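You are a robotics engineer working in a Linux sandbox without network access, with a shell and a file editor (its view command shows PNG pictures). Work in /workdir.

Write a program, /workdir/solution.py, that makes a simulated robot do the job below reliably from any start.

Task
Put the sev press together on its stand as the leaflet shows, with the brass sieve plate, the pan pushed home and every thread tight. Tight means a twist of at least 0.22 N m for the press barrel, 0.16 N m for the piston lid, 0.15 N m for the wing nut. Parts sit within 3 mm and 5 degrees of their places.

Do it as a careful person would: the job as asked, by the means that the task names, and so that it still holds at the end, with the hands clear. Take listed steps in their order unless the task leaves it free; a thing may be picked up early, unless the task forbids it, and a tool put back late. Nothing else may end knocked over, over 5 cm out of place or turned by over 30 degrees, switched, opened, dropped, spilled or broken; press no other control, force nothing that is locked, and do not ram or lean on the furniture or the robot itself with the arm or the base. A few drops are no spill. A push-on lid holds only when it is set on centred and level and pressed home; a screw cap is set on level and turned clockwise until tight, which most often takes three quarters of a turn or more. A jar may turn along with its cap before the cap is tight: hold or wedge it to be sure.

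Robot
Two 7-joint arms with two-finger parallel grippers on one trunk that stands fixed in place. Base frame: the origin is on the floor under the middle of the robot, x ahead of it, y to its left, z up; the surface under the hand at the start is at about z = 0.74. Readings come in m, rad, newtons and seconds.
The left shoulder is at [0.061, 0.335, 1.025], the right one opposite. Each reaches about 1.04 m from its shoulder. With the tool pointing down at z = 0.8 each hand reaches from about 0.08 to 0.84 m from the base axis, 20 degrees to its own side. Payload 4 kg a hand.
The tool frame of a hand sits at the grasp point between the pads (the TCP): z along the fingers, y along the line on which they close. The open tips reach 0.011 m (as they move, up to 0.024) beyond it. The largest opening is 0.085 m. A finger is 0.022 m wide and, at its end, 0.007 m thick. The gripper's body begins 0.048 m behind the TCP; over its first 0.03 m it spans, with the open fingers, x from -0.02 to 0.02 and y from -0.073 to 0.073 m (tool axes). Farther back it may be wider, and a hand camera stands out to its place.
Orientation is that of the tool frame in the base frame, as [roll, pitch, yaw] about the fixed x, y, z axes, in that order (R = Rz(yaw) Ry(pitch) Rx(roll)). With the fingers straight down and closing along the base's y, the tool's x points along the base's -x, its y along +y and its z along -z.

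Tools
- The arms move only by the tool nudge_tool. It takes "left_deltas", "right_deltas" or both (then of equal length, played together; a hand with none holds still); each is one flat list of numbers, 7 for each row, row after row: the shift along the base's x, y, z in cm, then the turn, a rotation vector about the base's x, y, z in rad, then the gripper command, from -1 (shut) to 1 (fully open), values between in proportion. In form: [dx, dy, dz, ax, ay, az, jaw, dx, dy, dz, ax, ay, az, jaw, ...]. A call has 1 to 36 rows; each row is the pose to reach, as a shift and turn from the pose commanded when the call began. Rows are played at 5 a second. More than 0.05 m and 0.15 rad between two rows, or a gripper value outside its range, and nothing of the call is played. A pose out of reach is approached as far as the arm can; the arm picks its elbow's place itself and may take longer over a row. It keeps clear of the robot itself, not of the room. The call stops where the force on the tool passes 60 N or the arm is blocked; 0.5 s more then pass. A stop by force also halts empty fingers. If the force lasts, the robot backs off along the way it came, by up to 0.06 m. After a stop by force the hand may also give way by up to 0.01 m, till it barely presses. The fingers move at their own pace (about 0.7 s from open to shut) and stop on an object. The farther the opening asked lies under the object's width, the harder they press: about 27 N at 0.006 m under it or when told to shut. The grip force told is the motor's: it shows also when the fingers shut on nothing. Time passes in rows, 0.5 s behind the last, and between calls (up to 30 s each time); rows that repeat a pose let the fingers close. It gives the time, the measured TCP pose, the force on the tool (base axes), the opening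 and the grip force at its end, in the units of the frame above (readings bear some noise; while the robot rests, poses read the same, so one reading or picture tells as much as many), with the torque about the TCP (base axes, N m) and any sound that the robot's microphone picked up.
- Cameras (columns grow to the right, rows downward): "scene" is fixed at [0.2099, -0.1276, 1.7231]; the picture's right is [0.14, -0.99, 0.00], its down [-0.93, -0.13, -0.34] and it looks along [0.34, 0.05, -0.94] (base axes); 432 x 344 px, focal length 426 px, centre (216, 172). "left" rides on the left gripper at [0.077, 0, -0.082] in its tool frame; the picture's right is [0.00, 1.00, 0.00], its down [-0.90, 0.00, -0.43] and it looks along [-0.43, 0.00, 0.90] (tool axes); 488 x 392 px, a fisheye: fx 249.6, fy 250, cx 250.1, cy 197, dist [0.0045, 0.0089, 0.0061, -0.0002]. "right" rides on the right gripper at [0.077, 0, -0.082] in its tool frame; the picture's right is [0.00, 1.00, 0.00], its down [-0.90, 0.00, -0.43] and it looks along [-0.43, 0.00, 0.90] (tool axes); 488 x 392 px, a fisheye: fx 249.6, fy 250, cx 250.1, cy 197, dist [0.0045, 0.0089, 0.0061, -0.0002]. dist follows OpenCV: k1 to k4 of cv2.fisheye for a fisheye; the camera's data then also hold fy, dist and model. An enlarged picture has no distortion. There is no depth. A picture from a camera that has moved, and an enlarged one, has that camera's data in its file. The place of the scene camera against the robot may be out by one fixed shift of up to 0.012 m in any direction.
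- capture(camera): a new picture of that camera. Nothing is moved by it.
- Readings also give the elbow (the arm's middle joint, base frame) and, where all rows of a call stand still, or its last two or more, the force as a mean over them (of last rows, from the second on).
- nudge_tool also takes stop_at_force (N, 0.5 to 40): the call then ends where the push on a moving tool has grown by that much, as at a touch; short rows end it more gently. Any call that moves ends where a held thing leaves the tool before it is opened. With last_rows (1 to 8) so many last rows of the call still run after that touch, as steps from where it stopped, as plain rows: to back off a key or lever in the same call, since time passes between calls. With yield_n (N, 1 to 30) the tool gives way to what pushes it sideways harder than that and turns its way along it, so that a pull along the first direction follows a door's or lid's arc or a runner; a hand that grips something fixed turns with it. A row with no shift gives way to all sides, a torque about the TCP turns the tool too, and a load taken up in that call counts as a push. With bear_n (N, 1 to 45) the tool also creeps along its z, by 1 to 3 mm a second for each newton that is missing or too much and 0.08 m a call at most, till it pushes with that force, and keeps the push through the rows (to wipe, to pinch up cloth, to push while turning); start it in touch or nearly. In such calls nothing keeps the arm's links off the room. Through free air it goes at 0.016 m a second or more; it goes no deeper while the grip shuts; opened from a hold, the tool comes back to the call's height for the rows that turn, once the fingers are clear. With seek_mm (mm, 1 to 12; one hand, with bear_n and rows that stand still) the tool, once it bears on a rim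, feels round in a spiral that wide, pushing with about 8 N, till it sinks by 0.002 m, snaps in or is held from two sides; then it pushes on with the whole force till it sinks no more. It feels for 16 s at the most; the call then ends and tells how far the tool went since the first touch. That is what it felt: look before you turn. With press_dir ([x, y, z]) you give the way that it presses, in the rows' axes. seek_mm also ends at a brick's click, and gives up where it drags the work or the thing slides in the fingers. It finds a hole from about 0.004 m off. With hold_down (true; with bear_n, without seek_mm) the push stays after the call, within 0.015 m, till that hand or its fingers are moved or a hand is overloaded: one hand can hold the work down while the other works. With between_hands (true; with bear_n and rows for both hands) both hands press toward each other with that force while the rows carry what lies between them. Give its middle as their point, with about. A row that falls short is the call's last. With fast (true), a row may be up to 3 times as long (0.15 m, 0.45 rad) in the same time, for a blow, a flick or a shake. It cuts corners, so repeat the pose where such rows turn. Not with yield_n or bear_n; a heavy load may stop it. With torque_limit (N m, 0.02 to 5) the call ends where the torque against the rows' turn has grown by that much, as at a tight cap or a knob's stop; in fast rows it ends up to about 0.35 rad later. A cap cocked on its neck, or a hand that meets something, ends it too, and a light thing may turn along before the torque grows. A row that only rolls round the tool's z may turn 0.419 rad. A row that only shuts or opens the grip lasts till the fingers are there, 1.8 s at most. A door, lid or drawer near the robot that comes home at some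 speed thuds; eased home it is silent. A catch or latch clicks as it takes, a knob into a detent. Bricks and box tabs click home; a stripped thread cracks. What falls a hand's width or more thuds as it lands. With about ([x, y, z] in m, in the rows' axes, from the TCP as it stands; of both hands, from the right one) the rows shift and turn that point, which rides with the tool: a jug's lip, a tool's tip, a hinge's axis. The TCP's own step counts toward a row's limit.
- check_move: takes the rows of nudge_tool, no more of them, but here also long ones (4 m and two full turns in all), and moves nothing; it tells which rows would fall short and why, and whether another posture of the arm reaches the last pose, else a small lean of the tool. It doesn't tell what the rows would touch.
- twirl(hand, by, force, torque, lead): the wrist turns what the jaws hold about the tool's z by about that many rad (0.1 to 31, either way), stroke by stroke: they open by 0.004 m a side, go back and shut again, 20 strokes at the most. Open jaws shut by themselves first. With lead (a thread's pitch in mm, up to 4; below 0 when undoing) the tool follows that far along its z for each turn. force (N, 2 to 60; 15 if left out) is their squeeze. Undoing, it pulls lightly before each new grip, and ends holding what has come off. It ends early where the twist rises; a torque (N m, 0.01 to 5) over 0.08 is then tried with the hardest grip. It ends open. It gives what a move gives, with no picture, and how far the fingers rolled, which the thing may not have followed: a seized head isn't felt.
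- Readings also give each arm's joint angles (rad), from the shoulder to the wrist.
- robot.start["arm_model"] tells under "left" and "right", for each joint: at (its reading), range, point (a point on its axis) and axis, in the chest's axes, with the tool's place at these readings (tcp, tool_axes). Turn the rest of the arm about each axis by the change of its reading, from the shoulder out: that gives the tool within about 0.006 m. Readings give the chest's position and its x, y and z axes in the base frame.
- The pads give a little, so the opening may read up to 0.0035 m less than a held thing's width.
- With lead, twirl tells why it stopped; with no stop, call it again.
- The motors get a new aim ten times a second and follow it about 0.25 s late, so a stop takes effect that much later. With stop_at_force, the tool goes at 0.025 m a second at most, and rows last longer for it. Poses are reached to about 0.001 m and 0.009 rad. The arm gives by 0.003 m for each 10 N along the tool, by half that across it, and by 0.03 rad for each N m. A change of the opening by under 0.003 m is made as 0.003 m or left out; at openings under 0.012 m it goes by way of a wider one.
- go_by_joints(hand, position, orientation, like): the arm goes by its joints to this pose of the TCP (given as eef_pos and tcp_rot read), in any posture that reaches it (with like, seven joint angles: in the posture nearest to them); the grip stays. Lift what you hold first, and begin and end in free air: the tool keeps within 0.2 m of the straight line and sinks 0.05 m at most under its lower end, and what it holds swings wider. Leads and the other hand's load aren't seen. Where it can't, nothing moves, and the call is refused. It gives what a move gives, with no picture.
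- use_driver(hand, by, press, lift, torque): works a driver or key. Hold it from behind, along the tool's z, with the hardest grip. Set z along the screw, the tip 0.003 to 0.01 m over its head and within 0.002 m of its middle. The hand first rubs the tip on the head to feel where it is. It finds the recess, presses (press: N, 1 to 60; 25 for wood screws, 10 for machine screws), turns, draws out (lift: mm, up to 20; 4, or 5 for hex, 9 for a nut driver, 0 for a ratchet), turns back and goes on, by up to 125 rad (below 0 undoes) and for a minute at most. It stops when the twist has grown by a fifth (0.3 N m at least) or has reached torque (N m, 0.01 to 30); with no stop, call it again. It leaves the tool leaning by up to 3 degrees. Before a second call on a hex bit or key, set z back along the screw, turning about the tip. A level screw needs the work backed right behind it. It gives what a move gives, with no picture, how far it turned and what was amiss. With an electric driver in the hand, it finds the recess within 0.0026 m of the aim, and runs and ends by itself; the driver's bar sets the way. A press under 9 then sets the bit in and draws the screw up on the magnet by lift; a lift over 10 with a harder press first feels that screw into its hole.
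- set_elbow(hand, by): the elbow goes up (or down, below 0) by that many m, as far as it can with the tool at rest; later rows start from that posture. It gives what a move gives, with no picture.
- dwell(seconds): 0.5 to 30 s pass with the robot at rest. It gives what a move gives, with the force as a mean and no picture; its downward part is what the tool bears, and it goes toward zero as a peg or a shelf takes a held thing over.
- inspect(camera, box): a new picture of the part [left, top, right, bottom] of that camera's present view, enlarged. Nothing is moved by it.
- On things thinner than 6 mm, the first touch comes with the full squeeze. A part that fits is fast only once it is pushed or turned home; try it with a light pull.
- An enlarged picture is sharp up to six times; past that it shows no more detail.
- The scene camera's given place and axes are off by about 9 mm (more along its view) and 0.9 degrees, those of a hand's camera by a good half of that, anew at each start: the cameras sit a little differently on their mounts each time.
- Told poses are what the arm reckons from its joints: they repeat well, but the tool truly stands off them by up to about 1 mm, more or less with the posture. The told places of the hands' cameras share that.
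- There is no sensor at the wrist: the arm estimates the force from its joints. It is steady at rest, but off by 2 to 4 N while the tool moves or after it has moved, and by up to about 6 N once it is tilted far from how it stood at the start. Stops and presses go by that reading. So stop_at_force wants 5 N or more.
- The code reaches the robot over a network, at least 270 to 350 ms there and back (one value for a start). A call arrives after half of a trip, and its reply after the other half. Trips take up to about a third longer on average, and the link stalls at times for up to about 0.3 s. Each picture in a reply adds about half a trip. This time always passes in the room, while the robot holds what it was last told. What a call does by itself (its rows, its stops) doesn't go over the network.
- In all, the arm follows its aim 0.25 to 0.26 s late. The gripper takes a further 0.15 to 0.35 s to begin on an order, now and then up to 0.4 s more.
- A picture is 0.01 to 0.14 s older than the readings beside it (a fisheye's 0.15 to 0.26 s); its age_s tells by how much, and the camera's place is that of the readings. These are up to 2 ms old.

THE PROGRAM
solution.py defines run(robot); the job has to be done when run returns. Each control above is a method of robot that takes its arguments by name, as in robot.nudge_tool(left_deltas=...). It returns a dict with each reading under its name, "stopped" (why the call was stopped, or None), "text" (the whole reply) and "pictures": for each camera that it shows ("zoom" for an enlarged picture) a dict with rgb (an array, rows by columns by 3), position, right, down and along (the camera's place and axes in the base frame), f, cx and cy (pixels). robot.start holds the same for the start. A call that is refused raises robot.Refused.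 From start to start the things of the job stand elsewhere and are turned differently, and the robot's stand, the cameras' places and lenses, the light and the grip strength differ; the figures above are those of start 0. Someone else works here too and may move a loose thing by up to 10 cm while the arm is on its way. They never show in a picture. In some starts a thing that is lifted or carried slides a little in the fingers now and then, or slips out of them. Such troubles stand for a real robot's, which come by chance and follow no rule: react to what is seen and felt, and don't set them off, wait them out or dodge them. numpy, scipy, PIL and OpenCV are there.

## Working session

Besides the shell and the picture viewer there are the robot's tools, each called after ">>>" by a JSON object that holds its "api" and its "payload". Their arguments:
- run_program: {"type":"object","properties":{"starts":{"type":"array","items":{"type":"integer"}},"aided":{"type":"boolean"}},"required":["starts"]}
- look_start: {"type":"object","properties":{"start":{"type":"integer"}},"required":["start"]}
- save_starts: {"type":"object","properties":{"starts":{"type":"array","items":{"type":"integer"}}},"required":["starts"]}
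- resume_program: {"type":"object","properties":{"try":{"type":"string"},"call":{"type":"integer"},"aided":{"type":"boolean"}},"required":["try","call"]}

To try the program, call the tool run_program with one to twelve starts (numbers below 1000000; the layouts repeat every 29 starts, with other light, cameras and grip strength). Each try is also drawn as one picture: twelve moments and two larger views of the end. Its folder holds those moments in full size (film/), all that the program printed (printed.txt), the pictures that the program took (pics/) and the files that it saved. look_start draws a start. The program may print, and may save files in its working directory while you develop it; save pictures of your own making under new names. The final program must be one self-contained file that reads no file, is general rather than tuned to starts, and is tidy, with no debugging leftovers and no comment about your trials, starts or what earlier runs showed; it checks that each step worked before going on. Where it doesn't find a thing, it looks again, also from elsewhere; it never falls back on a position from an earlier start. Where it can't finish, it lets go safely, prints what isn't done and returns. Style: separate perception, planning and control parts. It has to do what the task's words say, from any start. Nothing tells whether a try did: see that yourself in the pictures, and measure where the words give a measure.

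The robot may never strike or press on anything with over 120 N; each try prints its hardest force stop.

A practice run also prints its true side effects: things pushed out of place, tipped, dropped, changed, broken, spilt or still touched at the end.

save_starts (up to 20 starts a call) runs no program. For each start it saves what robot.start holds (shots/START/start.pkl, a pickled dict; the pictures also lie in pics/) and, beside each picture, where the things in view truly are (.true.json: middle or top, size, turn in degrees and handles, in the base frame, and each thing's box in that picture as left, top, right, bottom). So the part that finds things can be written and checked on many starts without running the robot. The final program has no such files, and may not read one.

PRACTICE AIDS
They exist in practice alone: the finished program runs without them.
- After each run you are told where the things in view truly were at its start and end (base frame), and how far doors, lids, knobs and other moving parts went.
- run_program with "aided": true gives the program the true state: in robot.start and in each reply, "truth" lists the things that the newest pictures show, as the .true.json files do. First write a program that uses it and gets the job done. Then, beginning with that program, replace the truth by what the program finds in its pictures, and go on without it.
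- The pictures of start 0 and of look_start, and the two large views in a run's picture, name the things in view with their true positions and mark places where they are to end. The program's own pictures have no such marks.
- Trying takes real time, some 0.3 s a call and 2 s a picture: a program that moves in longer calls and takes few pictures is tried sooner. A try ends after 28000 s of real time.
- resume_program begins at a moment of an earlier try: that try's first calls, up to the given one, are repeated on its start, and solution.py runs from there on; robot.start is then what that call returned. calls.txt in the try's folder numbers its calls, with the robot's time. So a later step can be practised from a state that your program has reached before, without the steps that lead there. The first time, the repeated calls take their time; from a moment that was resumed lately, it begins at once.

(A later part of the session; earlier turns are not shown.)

>>> {"api": "run_program", "payload": {"starts": [100,101,102,103,104,105,106,107], "aided": false}}

```text
start 100: the program ran to its end; ended at 2227 s after 781 calls; force stops 0; side effects: none; picture: runs/053_start100/film.png
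truly, at the start (base frame, m): press stand middle [0.625, 0.042, 0.777], turned -113.0 degrees; catch pan middle [0.679, 0.331, 0.771], turned -151.0 degrees; lugged cup middle [0.555, 0.331, 0.762], turned -34.0 degrees; brass sieve plate middle [0.605, 0.215, 0.759], turned -87.0 degrees; crank middle [0.572, -0.298, 0.759], turned -3.0 degrees; press barrel middle [0.651, -0.13, 0.787], turned -90.0 degrees; piston lid middle [0.674, -0.218, 0.779], turned -177.0 degrees; wing nut middle [0.473, -0.139, 0.747], turned 151.0 degrees; barrel board middle [0.606, -0.18, 0.748], turned -90.0 degrees; cup and plate board middle [0.612, 0.276, 0.749], turned -87.0 degrees; steel slot plate middle [0.68, 0.219, 0.759], turned -87.0 degrees
truly, at the end (base frame, m): press stand middle [0.611, 0.04, 0.777], turned -112.0 degrees; catch pan middle [0.628, 0.035, 0.769], turned -113.0 degrees; lugged cup middle [0.637, 0.03, 0.808], turned -113.0 degrees; crank middle [0.643, 0.059, 0.941], turned 78.0 degrees; press barrel middle [0.637, 0.03, 0.844], turned -78.0 degrees; piston lid middle [0.637, 0.03, 0.904], turned 169.0 degrees; wing nut middle [0.637, 0.03, 0.944], turned -103.0 degrees; cup and plate board middle [0.612, 0.276, 0.749], turned -87.0 degrees; barrel board middle [0.606, -0.18, 0.748], turned -90.0 degrees; steel slot plate middle [0.68, 0.219, 0.759], turned -87.0 degrees
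Trouble: the left arm was stopped: stopped in row 3 (left hand): the held thing left the tool; the commanded pose is now the measured one.
Trouble: the sieve plate does not lie flat in the cup.
Looking for the sieve plate.
Trouble: the fingers did not get hold of the sieve plate.
Trouble: the fingers did not get hold of the sieve plate.
Trouble: the fingers did not get hold of the sieve plate.
Trouble: the fingers did not get hold of the sieve plate.
Trouble: the fingers did not get hold of the sieve plate.
Trouble: the sieve plate cannot be taken to its place.
Trouble: the sieve plate cannot be taken to its place.
Trouble: the fingers did not get hold of the sieve plate.
Putting the wing nut aside.
Trouble: the left arm was stopped: stopped in row 5 (left hand): the held thing left the tool; the commanded pose is now the measured one.
Looking for the wing nut.
The press is assembled.

start 101: the program ran to its end; ended at 1865 s after 659 calls; force stops 0; side effects: none; picture: runs/053_start101/film.png
truly, at the start (base frame, m): press stand middle [0.675, -0.006, 0.777], turned 120.0 degrees; catch pan middle [0.659, 0.275, 0.771], turned -90.0 degrees; lugged cup middle [0.511, 0.264, 0.762], turned 175.0 degrees; brass sieve plate middle [0.606, 0.16, 0.759], turned -90.0 degrees; crank middle [0.525, -0.239, 0.769], turned -179.0 degrees; press barrel middle [0.642, -0.154, 0.775], turned -78.0 degrees; piston lid middle [0.697, -0.236, 0.779], turned 161.0 degrees; wing nut middle [0.581, -0.345, 0.748], turned 129.0 degrees; cup and plate board middle [0.616, 0.22, 0.749], turned -90.0 degrees; barrel board middle [0.606, -0.23, 0.748], turned -90.0 degrees; steel slot plate middle [0.681, 0.16, 0.759], turned -90.0 degrees
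truly, at the end (base frame, m): press stand middle [0.662, -0.006, 0.777], turned 119.0 degrees; catch pan middle [0.647, -0.015, 0.769], turned 119.0 degrees; lugged cup middle [0.639, -0.02, 0.808], turned 118.0 degrees; brass sieve plate middle [0.639, -0.019, 0.805], turned -101.0 degrees; crank middle [0.629, 0.009, 0.941], turned 109.0 degrees; press barrel middle [0.639, -0.02, 0.844], turned -35.0 degrees; piston lid middle [0.639, -0.02, 0.904], turned 109.0 degrees; wing nut middle [0.639, -0.02, 0.944], turned 93.0 degrees; barrel board middle [0.606, -0.23, 0.748], turned -90.0 degrees; cup and plate board middle [0.616, 0.22, 0.749], turned -90.0 degrees
Putting the wing nut aside.
The press is assembled.

start 102: the program ran to its end; ended at 1799 s after 599 calls; force stops 0; side effects: none; picture: runs/053_start102/film.png
truly, at the start (base frame, m): press stand middle [0.579, 0.054, 0.777], turned -91.0 degrees; catch pan middle [0.657, 0.316, 0.771], turned -94.0 degrees; lugged cup middle [0.517, 0.206, 0.762], turned -102.0 degrees; brass sieve plate middle [0.596, 0.205, 0.759], turned -94.0 degrees; crank middle [0.567, -0.191, 0.769], turned 167.0 degrees; press barrel middle [0.59, -0.089, 0.775], turned 43.0 degrees; piston lid middle [0.654, -0.199, 0.779], turned -13.0 degrees; wing nut middle [0.507, -0.264, 0.757], turned -43.0 degrees; cup and plate board middle [0.611, 0.264, 0.749], turned -94.0 degrees; steel slot plate middle [0.671, 0.199, 0.759], turned -94.0 degrees; barrel board middle [0.606, -0.18, 0.748], turned -90.0 degrees; press leaflet middle [0.878, 0.086, 0.873], turned -96.0 degrees
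truly, at the end (base frame, m): press stand middle [0.579, 0.054, 0.777], turned -92.0 degrees; catch pan middle [0.597, 0.052, 0.769], turned -92.0 degrees; lugged cup middle [0.606, 0.054, 0.808], turned -92.0 degrees; crank middle [0.606, 0.085, 0.941], turned 90.0 degrees; press barrel middle [0.606, 0.054, 0.844], turned -105.0 degrees; piston lid middle [0.606, 0.054, 0.904], turned -89.0 degrees; wing nut middle [0.606, 0.054, 0.944], turned 136.0 degrees; cup and plate board middle [0.611, 0.264, 0.749], turned -94.0 degrees; barrel board middle [0.606, -0.179, 0.748], turned -90.0 degrees; steel slot plate middle [0.671, 0.199, 0.759], turned -94.0 degrees
Looking for the barrel.
The press is assembled.

start 103: the program ran to its end; ended at 1979 s after 685 calls; force stops 0; side effects: none; picture: runs/053_start103/film.png
truly, at the start (base frame, m): press stand middle [0.639, 0.008, 0.777], turned -92.0 degrees; catch pan middle [0.709, 0.275, 0.771], turned -90.0 degrees; lugged cup middle [0.598, 0.26, 0.762], turned -90.0 degrees; brass sieve plate middle [0.656, 0.16, 0.759], turned -90.0 degrees; crank middle [0.518, -0.282, 0.765], turned -27.0 degrees; press barrel middle [0.782, -0.073, 0.765], turned -129.0 degrees; piston lid middle [0.729, -0.285, 0.779], turned 165.0 degrees; wing nut middle [0.611, -0.283, 0.757], turned -73.0 degrees; barrel board middle [0.647, -0.234, 0.748], turned -94.0 degrees; cup and plate board middle [0.666, 0.22, 0.749], turned -90.0 degrees; steel slot plate middle [0.731, 0.16, 0.759], turned -90.0 degrees
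truly, at the end (base frame, m): press stand middle [0.577, -0.043, 0.777], turned -99.0 degrees; catch pan middle [0.594, -0.047, 0.769], turned -99.0 degrees; lugged cup middle [0.604, -0.048, 0.808], turned -100.0 degrees; crank middle [0.602, -0.078, 0.941], turned -93.0 degrees; press barrel middle [0.604, -0.048, 0.844], turned -106.0 degrees; piston lid middle [0.604, -0.048, 0.904], turned -92.0 degrees; wing nut middle [0.604, -0.048, 0.944], turned 72.0 degrees; barrel board middle [0.647, -0.234, 0.748], turned -94.0 degrees; cup and plate board middle [0.666, 0.22, 0.749], turned -90.0 degrees
Looking for the stand.
Trouble: the right arm was stopped: stopped in row 5 (right hand): the held thing left the tool; the commanded pose is now the measured one.
Trouble: the left arm was stopped: stopped in row 14 (left hand): the held thing left the tool; the commanded pose is now the measured one.
Looking for the wing nut.
The press is assembled.

start 104: the program ran to its end; ended at 2294 s after 786 calls; force stops 0; side effects: none; picture: runs/053_start104/film.png
truly, at the start (base frame, m): press stand middle [0.703, 0.045, 0.777], turned 100.0 degrees; catch pan middle [0.797, 0.322, 0.771], turned -88.0 degrees; lugged cup middle [0.661, 0.305, 0.762], turned -11.0 degrees; brass sieve plate middle [0.748, 0.205, 0.759], turned -88.0 degrees; crank middle [0.676, -0.298, 0.759], turned 158.0 degrees; press barrel middle [0.847, -0.158, 0.775], turned -101.0 degrees; piston lid middle [0.782, -0.28, 0.769], turned 93.0 degrees; wing nut middle [0.708, -0.205, 0.757], turned 171.0 degrees; barrel board middle [0.756, -0.18, 0.748], turned -90.0 degrees
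truly, at the end (base frame, m): press stand middle [0.678, 0.048, 0.777], turned 100.0 degrees; catch pan middle [0.661, 0.045, 0.769], turned 100.0 degrees; lugged cup middle [0.651, 0.042, 0.808], turned -81.0 degrees; crank middle [0.646, 0.072, 0.941], turned 100.0 degrees; press barrel middle [0.651, 0.042, 0.844], turned -177.0 degrees; piston lid middle [0.651, 0.042, 0.904], turned -79.0 degrees; wing nut middle [0.651, 0.042, 0.944], turned -124.0 degrees
Trouble: the left arm was stopped: stopped in row 8 (left hand): the held thing left the tool; the commanded pose is now the measured one.
Looking for the sieve plate.
Trouble: the right arm was stopped: stopped in row 10 (right hand): the held thing left the tool; the commanded pose is now the measured one.
Looking for the barrel.
Trouble: the left arm was stopped: stopped in row 5 (left hand): the held thing left the tool; the commanded pose is now the measured one.
Looking for the crank.
Trouble: the right arm was stopped: stopped in row 15 (right hand): the held thing left the tool; the commanded pose is now the measured one.
Looking for the wing nut.
The press is assembled.

start 105: the program ran to its end; ended at 1843 s after 621 calls; force stops 0; side effects: none; picture: runs/053_start105/film.png
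truly, at the start (base frame, m): press stand middle [0.65, -0.065, 0.777], turned -22.0 degrees; catch pan middle [0.661, 0.228, 0.771], turned -90.0 degrees; lugged cup middle [0.533, 0.2, 0.762], turned 18.0 degrees; brass sieve plate middle [0.607, 0.114, 0.759], turned -90.0 degrees; crank middle [0.5, -0.236, 0.768], turned -17.0 degrees; press barrel middle [0.65, -0.303, 0.775], turned -170.0 degrees; piston lid middle [0.671, -0.375, 0.779], turned 23.0 degrees; wing nut middle [0.58, -0.424, 0.747], turned 144.0 degrees; cup and plate board middle [0.617, 0.174, 0.749], turned -90.0 degrees; barrel board middle [0.606, -0.28, 0.748], turned -90.0 degrees; steel slot plate middle [0.682, 0.113, 0.759], turned -90.0 degrees
truly, at the end (base frame, m): press stand middle [0.635, -0.067, 0.777], turned -24.0 degrees; catch pan middle [0.641, -0.05, 0.769], turned -24.0 degrees; lugged cup middle [0.645, -0.041, 0.808], turned -24.0 degrees; crank middle [0.662, -0.066, 0.941], turned -56.0 degrees; press barrel middle [0.645, -0.041, 0.844], turned -124.0 degrees; piston lid middle [0.645, -0.041, 0.904], turned 35.0 degrees; wing nut middle [0.645, -0.041, 0.944], turned -53.0 degrees; barrel board middle [0.606, -0.28, 0.748], turned -90.0 degrees; cup and plate board middle [0.617, 0.174, 0.749], turned -90.0 degrees
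Looking for the lid.
The press is assembled.

start 106: the program ran to its end; ended at 2187 s after 796 calls; force stops 0; side effects: none; picture: runs/053_start106/film.png
truly, at the start (base frame, m): press stand middle [0.69, -0.108, 0.777], turned 8.0 degrees; catch pan middle [0.735, 0.183, 0.771], turned -102.0 degrees; lugged cup middle [0.572, 0.109, 0.762], turned 59.0 degrees; brass sieve plate middle [0.659, 0.082, 0.759], turned -102.0 degrees; crank middle [0.543, -0.436, 0.759], turned -60.0 degrees; press barrel middle [0.769, -0.299, 0.773], turned -23.0 degrees; piston lid middle [0.757, -0.412, 0.769], turned -172.0 degrees; wing nut middle [0.631, -0.435, 0.749], turned 156.0 degrees; steel slot plate middle [0.733, 0.066, 0.759], turned -102.0 degrees; cup and plate board middle [0.682, 0.138, 0.749], turned -102.0 degrees; barrel board middle [0.656, -0.33, 0.748], turned -90.0 degrees
truly, at the end (base frame, m): press stand middle [0.676, -0.111, 0.777], turned 7.0 degrees; catch pan middle [0.674, -0.093, 0.769], turned 7.0 degrees; lugged cup middle [0.672, -0.083, 0.808], turned 6.0 degrees; crank middle [0.642, -0.088, 0.941], turned -173.0 degrees; press barrel middle [0.672, -0.083, 0.844], turned -86.0 degrees; piston lid middle [0.672, -0.083, 0.904], turned -82.0 degrees; wing nut middle [0.672, -0.083, 0.944], turned -14.0 degrees; barrel board middle [0.656, -0.33, 0.748], turned -90.0 degrees
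Looking for the pan.
Trouble: the right arm was stopped: stopped in row 6 (right hand): the held thing left the tool; the commanded pose is now the measured one.
Looking for the barrel.
Trouble: the right arm was stopped: stopped in row 14 (right hand): the held thing left the tool; the commanded pose is now the measured one.
Looking for the crank.
Trouble: the left arm was stopped: stopped in row 4 (left hand): the held thing left the tool; the commanded pose is now the measured one.
Looking for the crank.
Putting the wing nut aside.
The press is assembled.

start 107: the program ran to its end; ended at 2071 s after 694 calls; force stops 0; side effects: none; picture: runs/053_start107/film.png
truly, at the start (base frame, m): press stand middle [0.62, 0.088, 0.777], turned -21.0 degrees; catch pan middle [0.757, 0.375, 0.771], turned -91.0 degrees; lugged cup middle [0.63, 0.355, 0.762], turned 18.0 degrees; brass sieve plate middle [0.701, 0.261, 0.759], turned -91.0 degrees; crank middle [0.6, -0.207, 0.756], turned 169.0 degrees; press barrel middle [0.795, -0.097, 0.775], turned -46.0 degrees; piston lid middle [0.752, -0.218, 0.779], turned 169.0 degrees; wing nut middle [0.634, -0.243, 0.747], turned -29.0 degrees; barrel board middle [0.706, -0.13, 0.748], turned -90.0 degrees
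truly, at the end (base frame, m): press stand middle [0.62, 0.088, 0.777], turned -21.0 degrees; catch pan middle [0.627, 0.104, 0.769], turned -21.0 degrees; lugged cup middle [0.629, 0.114, 0.808], turned -21.0 degrees; crank middle [0.616, 0.141, 0.941], turned 115.0 degrees; press barrel middle [0.629, 0.114, 0.844], turned -71.0 degrees; piston lid middle [0.629, 0.114, 0.904], turned -64.0 degrees; wing nut middle [0.629, 0.114, 0.944], turned 11.0 degrees; cup and plate board middle [0.712, 0.32, 0.749], turned -91.0 degrees
Looking for the crank.
Putting the wing nut aside.
The press is assembled.
```

View /workdir/runs/053_start100/film.png

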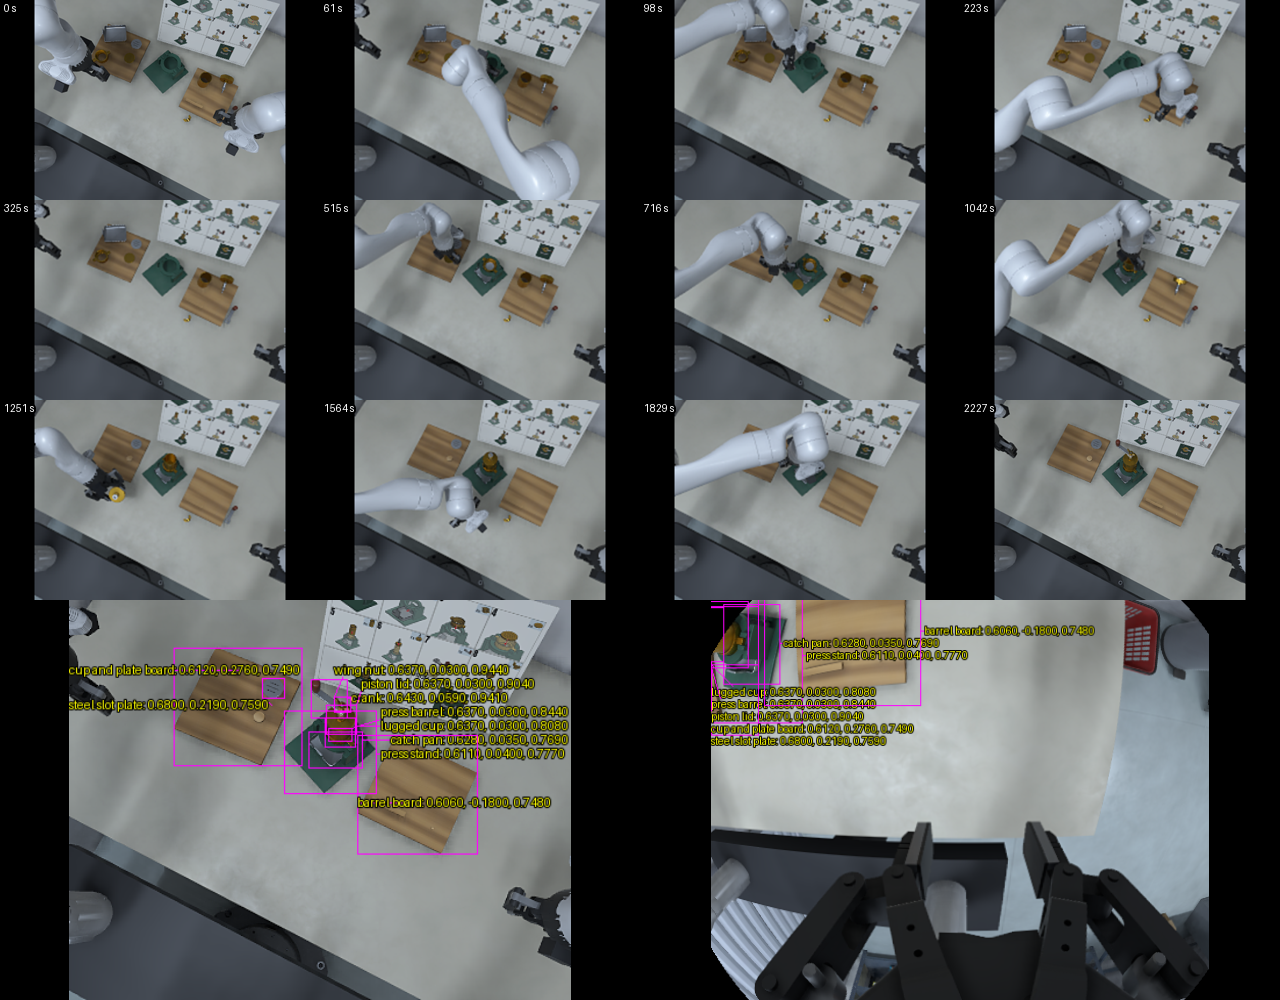

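```bash
cd /workdir; ls runs/053_start100 runs/053_start100/film; ls runs/053_start100/pics | wc -l; head -5 runs/053_start100/calls.txt | cut -c1-300; cat runs/053_start100/printed.txt; cat mm.py
```

```text
runs/053_start100:
calls.txt
film
film.png
pics
printed.txt
solution.py

runs/053_start100/film:
00_0s.png
01_61s.png
02_98s.png
03_223s.png
04_325s.png
05_515s.png
06_716s.png
07_1042s.png
08_1251s.png
09_1564s.png
10_1829s.png
11_2227s.png
420
1 7.2 s go_by_joints
2 14.8 s go_by_joints
3 18.8 s nudge_tool
4 19.2 s capture
5 22.2 s nudge_tool
Trouble: the left arm was stopped: stopped in row 3 (left hand): the held thing left the tool; the commanded pose is now the measured one.
Trouble: the sieve plate does not lie flat in the cup.
Looking for the sieve plate.
Trouble: the fingers did not get hold of the sieve plate.
Trouble: the fingers did not get hold of the sieve plate.
Trouble: the fingers did not get hold of the sieve plate.
Trouble: the fingers did not get hold of the sieve plate.
Trouble: the fingers did not get hold of the sieve plate.
Trouble: the sieve plate cannot be taken to its place.
Trouble: the sieve plate cannot be taken to its place.
Trouble: the fingers did not get hold of the sieve plate.
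Putting the wing nut aside.
Trouble: the left arm was stopped: stopped in row 5 (left hand): the held thing left the tool; the commanded pose is now the measured one.
Looking for the wing nut.
The press is assembled.
import sys
from PIL import Image
cols=int(sys.argv[1]); w=int(sys.argv[2]); ims=[Image.open(f).convert('RGB') for f in sys.argv[3:]]
ims=[i.resize((w,int(i.height*w/i.width)),Image.LANCZOS) for i in ims]; H=max(i.height for i in ims)
im=Image.new('RGB',(w*min(cols,len(ims)),H*((len(ims)+cols-1)//cols)))
for k,i in enumerate(ims): im.paste(i,((k%cols)*w,(k//cols)*H))
im.save('/workdir/v/a.png')
```

```bash
cd /workdir && ls runs/053_start100/pics | grep png | tr '\n' ' ' | cut -c1-3500; echo; awk '$2>500 && $2<1060' runs/053_start100/calls.txt | cut -c1-60 | awk '{printf "%s:%s:%s ", $1,$2,substr($4,1,4)}'
```

```text
000_left.png 000_right.png 000_scene.png 006_left.png 009_left.png 013_right.png 015_right.png 018_zoom.png 020_zoom.png 023_zoom.png 027_zoom.png 031_zoom.png 034_zoom.png 036_zoom.png 038_zoom.png 046_zoom.png 048_zoom.png 051_zoom.png 054_zoom.png 059_zoom.png 061_zoom.png 063_zoom.png 066_zoom.png 070_zoom.png 072_zoom.png 075_zoom.png 077_zoom.png 080_zoom.png 082_zoom.png 084_zoom.png 088_zoom.png 091_zoom.png 094_zoom.png 097_zoom.png 102_zoom.png 105_zoom.png 107_zoom.png 110_zoom.png 112_zoom.png 116_zoom.png 118_zoom.png 128_zoom.png 130_zoom.png 135_zoom.png 137_zoom.png 142_left.png 144_zoom.png 150_zoom.png 162_zoom.png 164_zoom.png 173_zoom.png 176_zoom.png 178_zoom.png 181_zoom.png 183_zoom.png 185_zoom.png 188_left.png 190_zoom.png 197_zoom.png 199_zoom.png 206_zoom.png 208_zoom.png 210_zoom.png 212_zoom.png 216_left.png 218_zoom.png 224_zoom.png 228_zoom.png 233_zoom.png 243_zoom.png 245_zoom.png 248_left.png 251_left.png 255_right.png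 257_right.png 259_zoom.png 262_zoom.png 268_left.png 270_zoom.png 275_zoom.png 277_zoom.png 279_zoom.png 282_zoom.png 286_left.png 288_zoom.png 296_zoom.png 299_zoom.png 302_zoom.png 304_zoom.png 308_left.png 310_zoom.png 318_zoom.png 320_zoom.png 323_zoom.png 325_zoom.png 329_left.png 331_zoom.png 337_zoom.png 339_zoom.png 341_zoom.png 344_zoom.png 348_left.png 350_zoom.png 355_zoom.png 357_zoom.png 359_zoom.png 361_zoom.png 363_zoom.png 366_zoom.png 369_zoom.png 372_zoom.png 374_zoom.png 376_zoom.png 378_zoom.png 380_zoom.png 383_zoom.png 385_zoom.png 388_zoom.png 390_zoom.png 394_left.png 396_zoom.png 402_zoom.png 404_zoom.png 406_zoom.png 408_zoom.png 413_left.png 415_zoom.png 420_zoom.png 422_zoom.png 434_zoom.png 437_zoom.png 441_right.png 443_zoom.png 448_zoom.png 450_zoom.png 457_zoom.png 459_zoom.png 478_zoom.png 480_zoom.png 482_zoom.png 485_zoom.png 493_left.png 495_zoom.png 505_zoom.png 511_zoom.png 513_zoom.png 517_left.png 519_zoom.png 524_zoom.png 526_zoom.png 533_zoom.png 535_zoom.png 549_zoom.png 551_zoom.png 554_zoom.png 556_zoom.png 559_zoom.png 561_zoom.png 563_zoom.png 569_right.png 571_zoom.png 577_zoom.png 582_zoom.png 585_zoom.png 593_left.png 595_zoom.png 600_zoom.png 602_zoom.png 609_zoom.png 611_zoom.png 613_zoom.png 615_zoom.png 617_zoom.png 619_zoom.png 623_left.png 625_zoom.png 635_zoom.png 639_zoom.png 641_zoom.png 644_zoom.png 646_zoom.png 649_left.png 651_left.png 654_right.png 656_right.png 658_zoom.png 661_zoom.png 667_right.png 669_zoom.png 679_zoom.png 686_zoom.png 692_zoom.png 696_left.png 698_zoom.png 705_zoom.png 707_zoom.png 713_zoom.png 716_zoom.png 815_zoom.png 818_zoom.png 821_zoom.png 823_zoom.png 825_zoom.png 828_zoom.png 830_zoom.png 834_zoom.png 836_zoom.png 838_zoom.png 840_zoom.png 842_zoom.png 

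177:500.3:insp 178:503.1:nudg 179:504.8:nudg 180:507.4:nudg 181:507.7:capt 182:509.0:nudg 183:509.4:insp 184:515.1:nudg 185:517.4:nudg 186:519.5:nudg 187:522.0:nudg 188:522.4:insp 189:524.2:nudg 190:526.3:nudg 191:527.7:nudg 192:528.2:insp 193:533.0:nudg 194:534.4:set_ 195:535.7:nudg 196:537.1:set_ 197:537.5:insp 198:539.6:nudg 199:544.0:nudg 200:545.6:nudg 201:553.8:nudg 202:555.9:nudg 203:557.7:nudg 204:559.9:nudg 205:561.4:nudg 206:561.8:insp 207:564.0:nudg 208:564.4:insp 209:568.6:nudg 210:571.0:set_ 211:571.4:capt 212:574.4:nudg 213:574.8:capt 214:578.9:nudg 215:583.8:nudg 216:585.5:set_ 217:586.0:capt 218:589.7:nudg 219:590.0:capt 220:594.0:nudg 221:594.4:insp 222:599.3:nudg 223:601.7:nudg 224:602.1:insp 225:609.6:nudg 226:611.5:nudg 227:615.4:nudg 228:616.9:nudg 229:617.3:capt 230:618.6:nudg 231:619.0:insp 232:624.8:nudg 233:630.7:nudg 234:632.1:nudg 235:634.5:nudg 236:634.9:insp 237:637.8:nudg 238:638.2:insp 239:640.1:nudg 240:640.5:insp 241:643.6:nudg 242:644.0:insp 243:647.5:nudg 244:650.7:nudg 245:652.3:nudg 246:652.7:capt 247:654.0:nudg 248:654.4:insp 249:655.9:nudg 250:659.9:nudg 251:662.8:nudg 252:663.9:nudg 253:666.5:nudg 254:668.6:nudg 255:670.4:nudg 256:670.8:insp 257:675.4:nudg 258:676.8:set_ 259:677.2:insp 260:678.9:nudg 261:679.2:insp 262:683.7:nudg 263:684.1:insp 264:687.3:nudg 265:688.9:nudg 266:690.7:nudg 267:691.0:capt 268:692.4:nudg 269:692.8:insp 270:694.3:nudg 271:698.3:nudg 272:703.0:nudg 273:704.0:nudg 274:706.9:nudg 275:708.9:nudg 276:710.7:nudg 277:711.1:insp 278:714.0:nudg 279:714.4:insp 280:716.3:nudg 281:716.6:insp 282:719.3:nudg 283:719.7:insp 284:723.4:nudg 285:725.0:nudg 286:726.9:nudg 287:727.3:capt 288:728.5:nudg 289:728.9:insp 290:734.6:nudg 291:740.5:nudg 292:742.4:nudg 293:744.6:nudg 294:746.4:nudg 295:746.8:insp 296:749.4:nudg 297:749.7:insp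 298:751.6:nudg 299:751.9:insp 300:754.7:nudg 301:755.2:insp 302:759.0:nudg 303:760.5:nudg 304:762.4:nudg 305:762.7:capt 306:764.0:nudg 307:764.3:insp 308:770.1:nudg 309:775.9:nudg 310:778.0:nudg 311:779.7:nudg 312:780.1:insp 313:782.5:nudg 314:783.0:insp 315:784.9:nudg 316:785.3:insp 317:788.5:nudg 318:789.0:insp 319:792.6:nudg 320:793.0:insp 321:796.1:nudg 322:796.6:insp 323:802.1:nudg 324:803.6:nudg 325:804.0:insp 326:808.6:nudg 327:810.2:set_ 328:810.5:insp 329:812.4:nudg 330:812.9:insp 331:817.9:nudg 332:818.2:insp 333:821.9:nudg 334:822.3:insp 335:825.5:nudg 336:825.9:insp 337:831.7:nudg 338:833.5:nudg 339:833.9:insp 340:836.9:nudg 341:837.3:insp 342:839.2:nudg 343:839.5:insp 344:843.6:nudg 345:844.0:insp 346:847.4:nudg 347:850.7:nudg 348:852.3:nudg 349:852.8:capt 350:854.1:nudg 351:854.5:insp 352:860.2:nudg 353:861.9:nudg 354:863.8:nudg 355:866.1:nudg 356:868.2:nudg 357:868.6:insp 358:873.3:nudg 359:873.7:insp 360:875.6:nudg 361:876.0:insp 362:881.0:nudg 363:881.4:insp 364:885.1:nudg 365:886.7:nudg 366:888.5:nudg 367:888.9:capt 368:890.2:nudg 369:890.6:insp 370:896.4:nudg 371:898.7:nudg 372:900.9:nudg 373:902.4:nudg 374:902.9:insp 375:904.7:nudg 376:905.1:insp 377:906.5:nudg 378:912.0:nudg 379:913.6:nudg 380:915.3:nudg 381:917.2:nudg 382:918.3:nudg 383:926.4:nudg 384:928.8:nudg 385:930.8:nudg 386:933.7:nudg 387:934.1:insp 388:940.5:nudg 389:942.5:nudg 390:943.0:insp 391:951.9:nudg 392:953.6:nudg 393:958.1:nudg 394:958.5:capt 395:959.9:nudg 396:960.3:insp 397:966.1:nudg 398:969.1:nudg 399:971.1:nudg 400:973.5:nudg 401:973.8:insp 402:975.8:nudg 403:976.2:insp 404:977.6:nudg 405:983.5:nudg 406:984.9:nudg 407:987.0:nudg 408:988.8:nudg 409:989.1:insp 410:992.0:nudg 411:992.4:insp 412:998.0:nudg 413:1000.1:nudg 414:1004.0:nudg 415:1007.8:nudg 416:1042.4:twir 417:1043.5:nudg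 
```

```bash
cd /workdir && P=runs/053_start100/pics; python mm.py 6 250 $(for n in 218 224 228 233 243 245 259 262 270 275 277 288 296 310 318 331 337 350 355 357 359 366 372 374 376 383 385 388 396 402 404 406 408 415 420 422 434 437 448 450 457 459; do echo $P/${n}_zoom.png; done)
```

```text
(no output)
```

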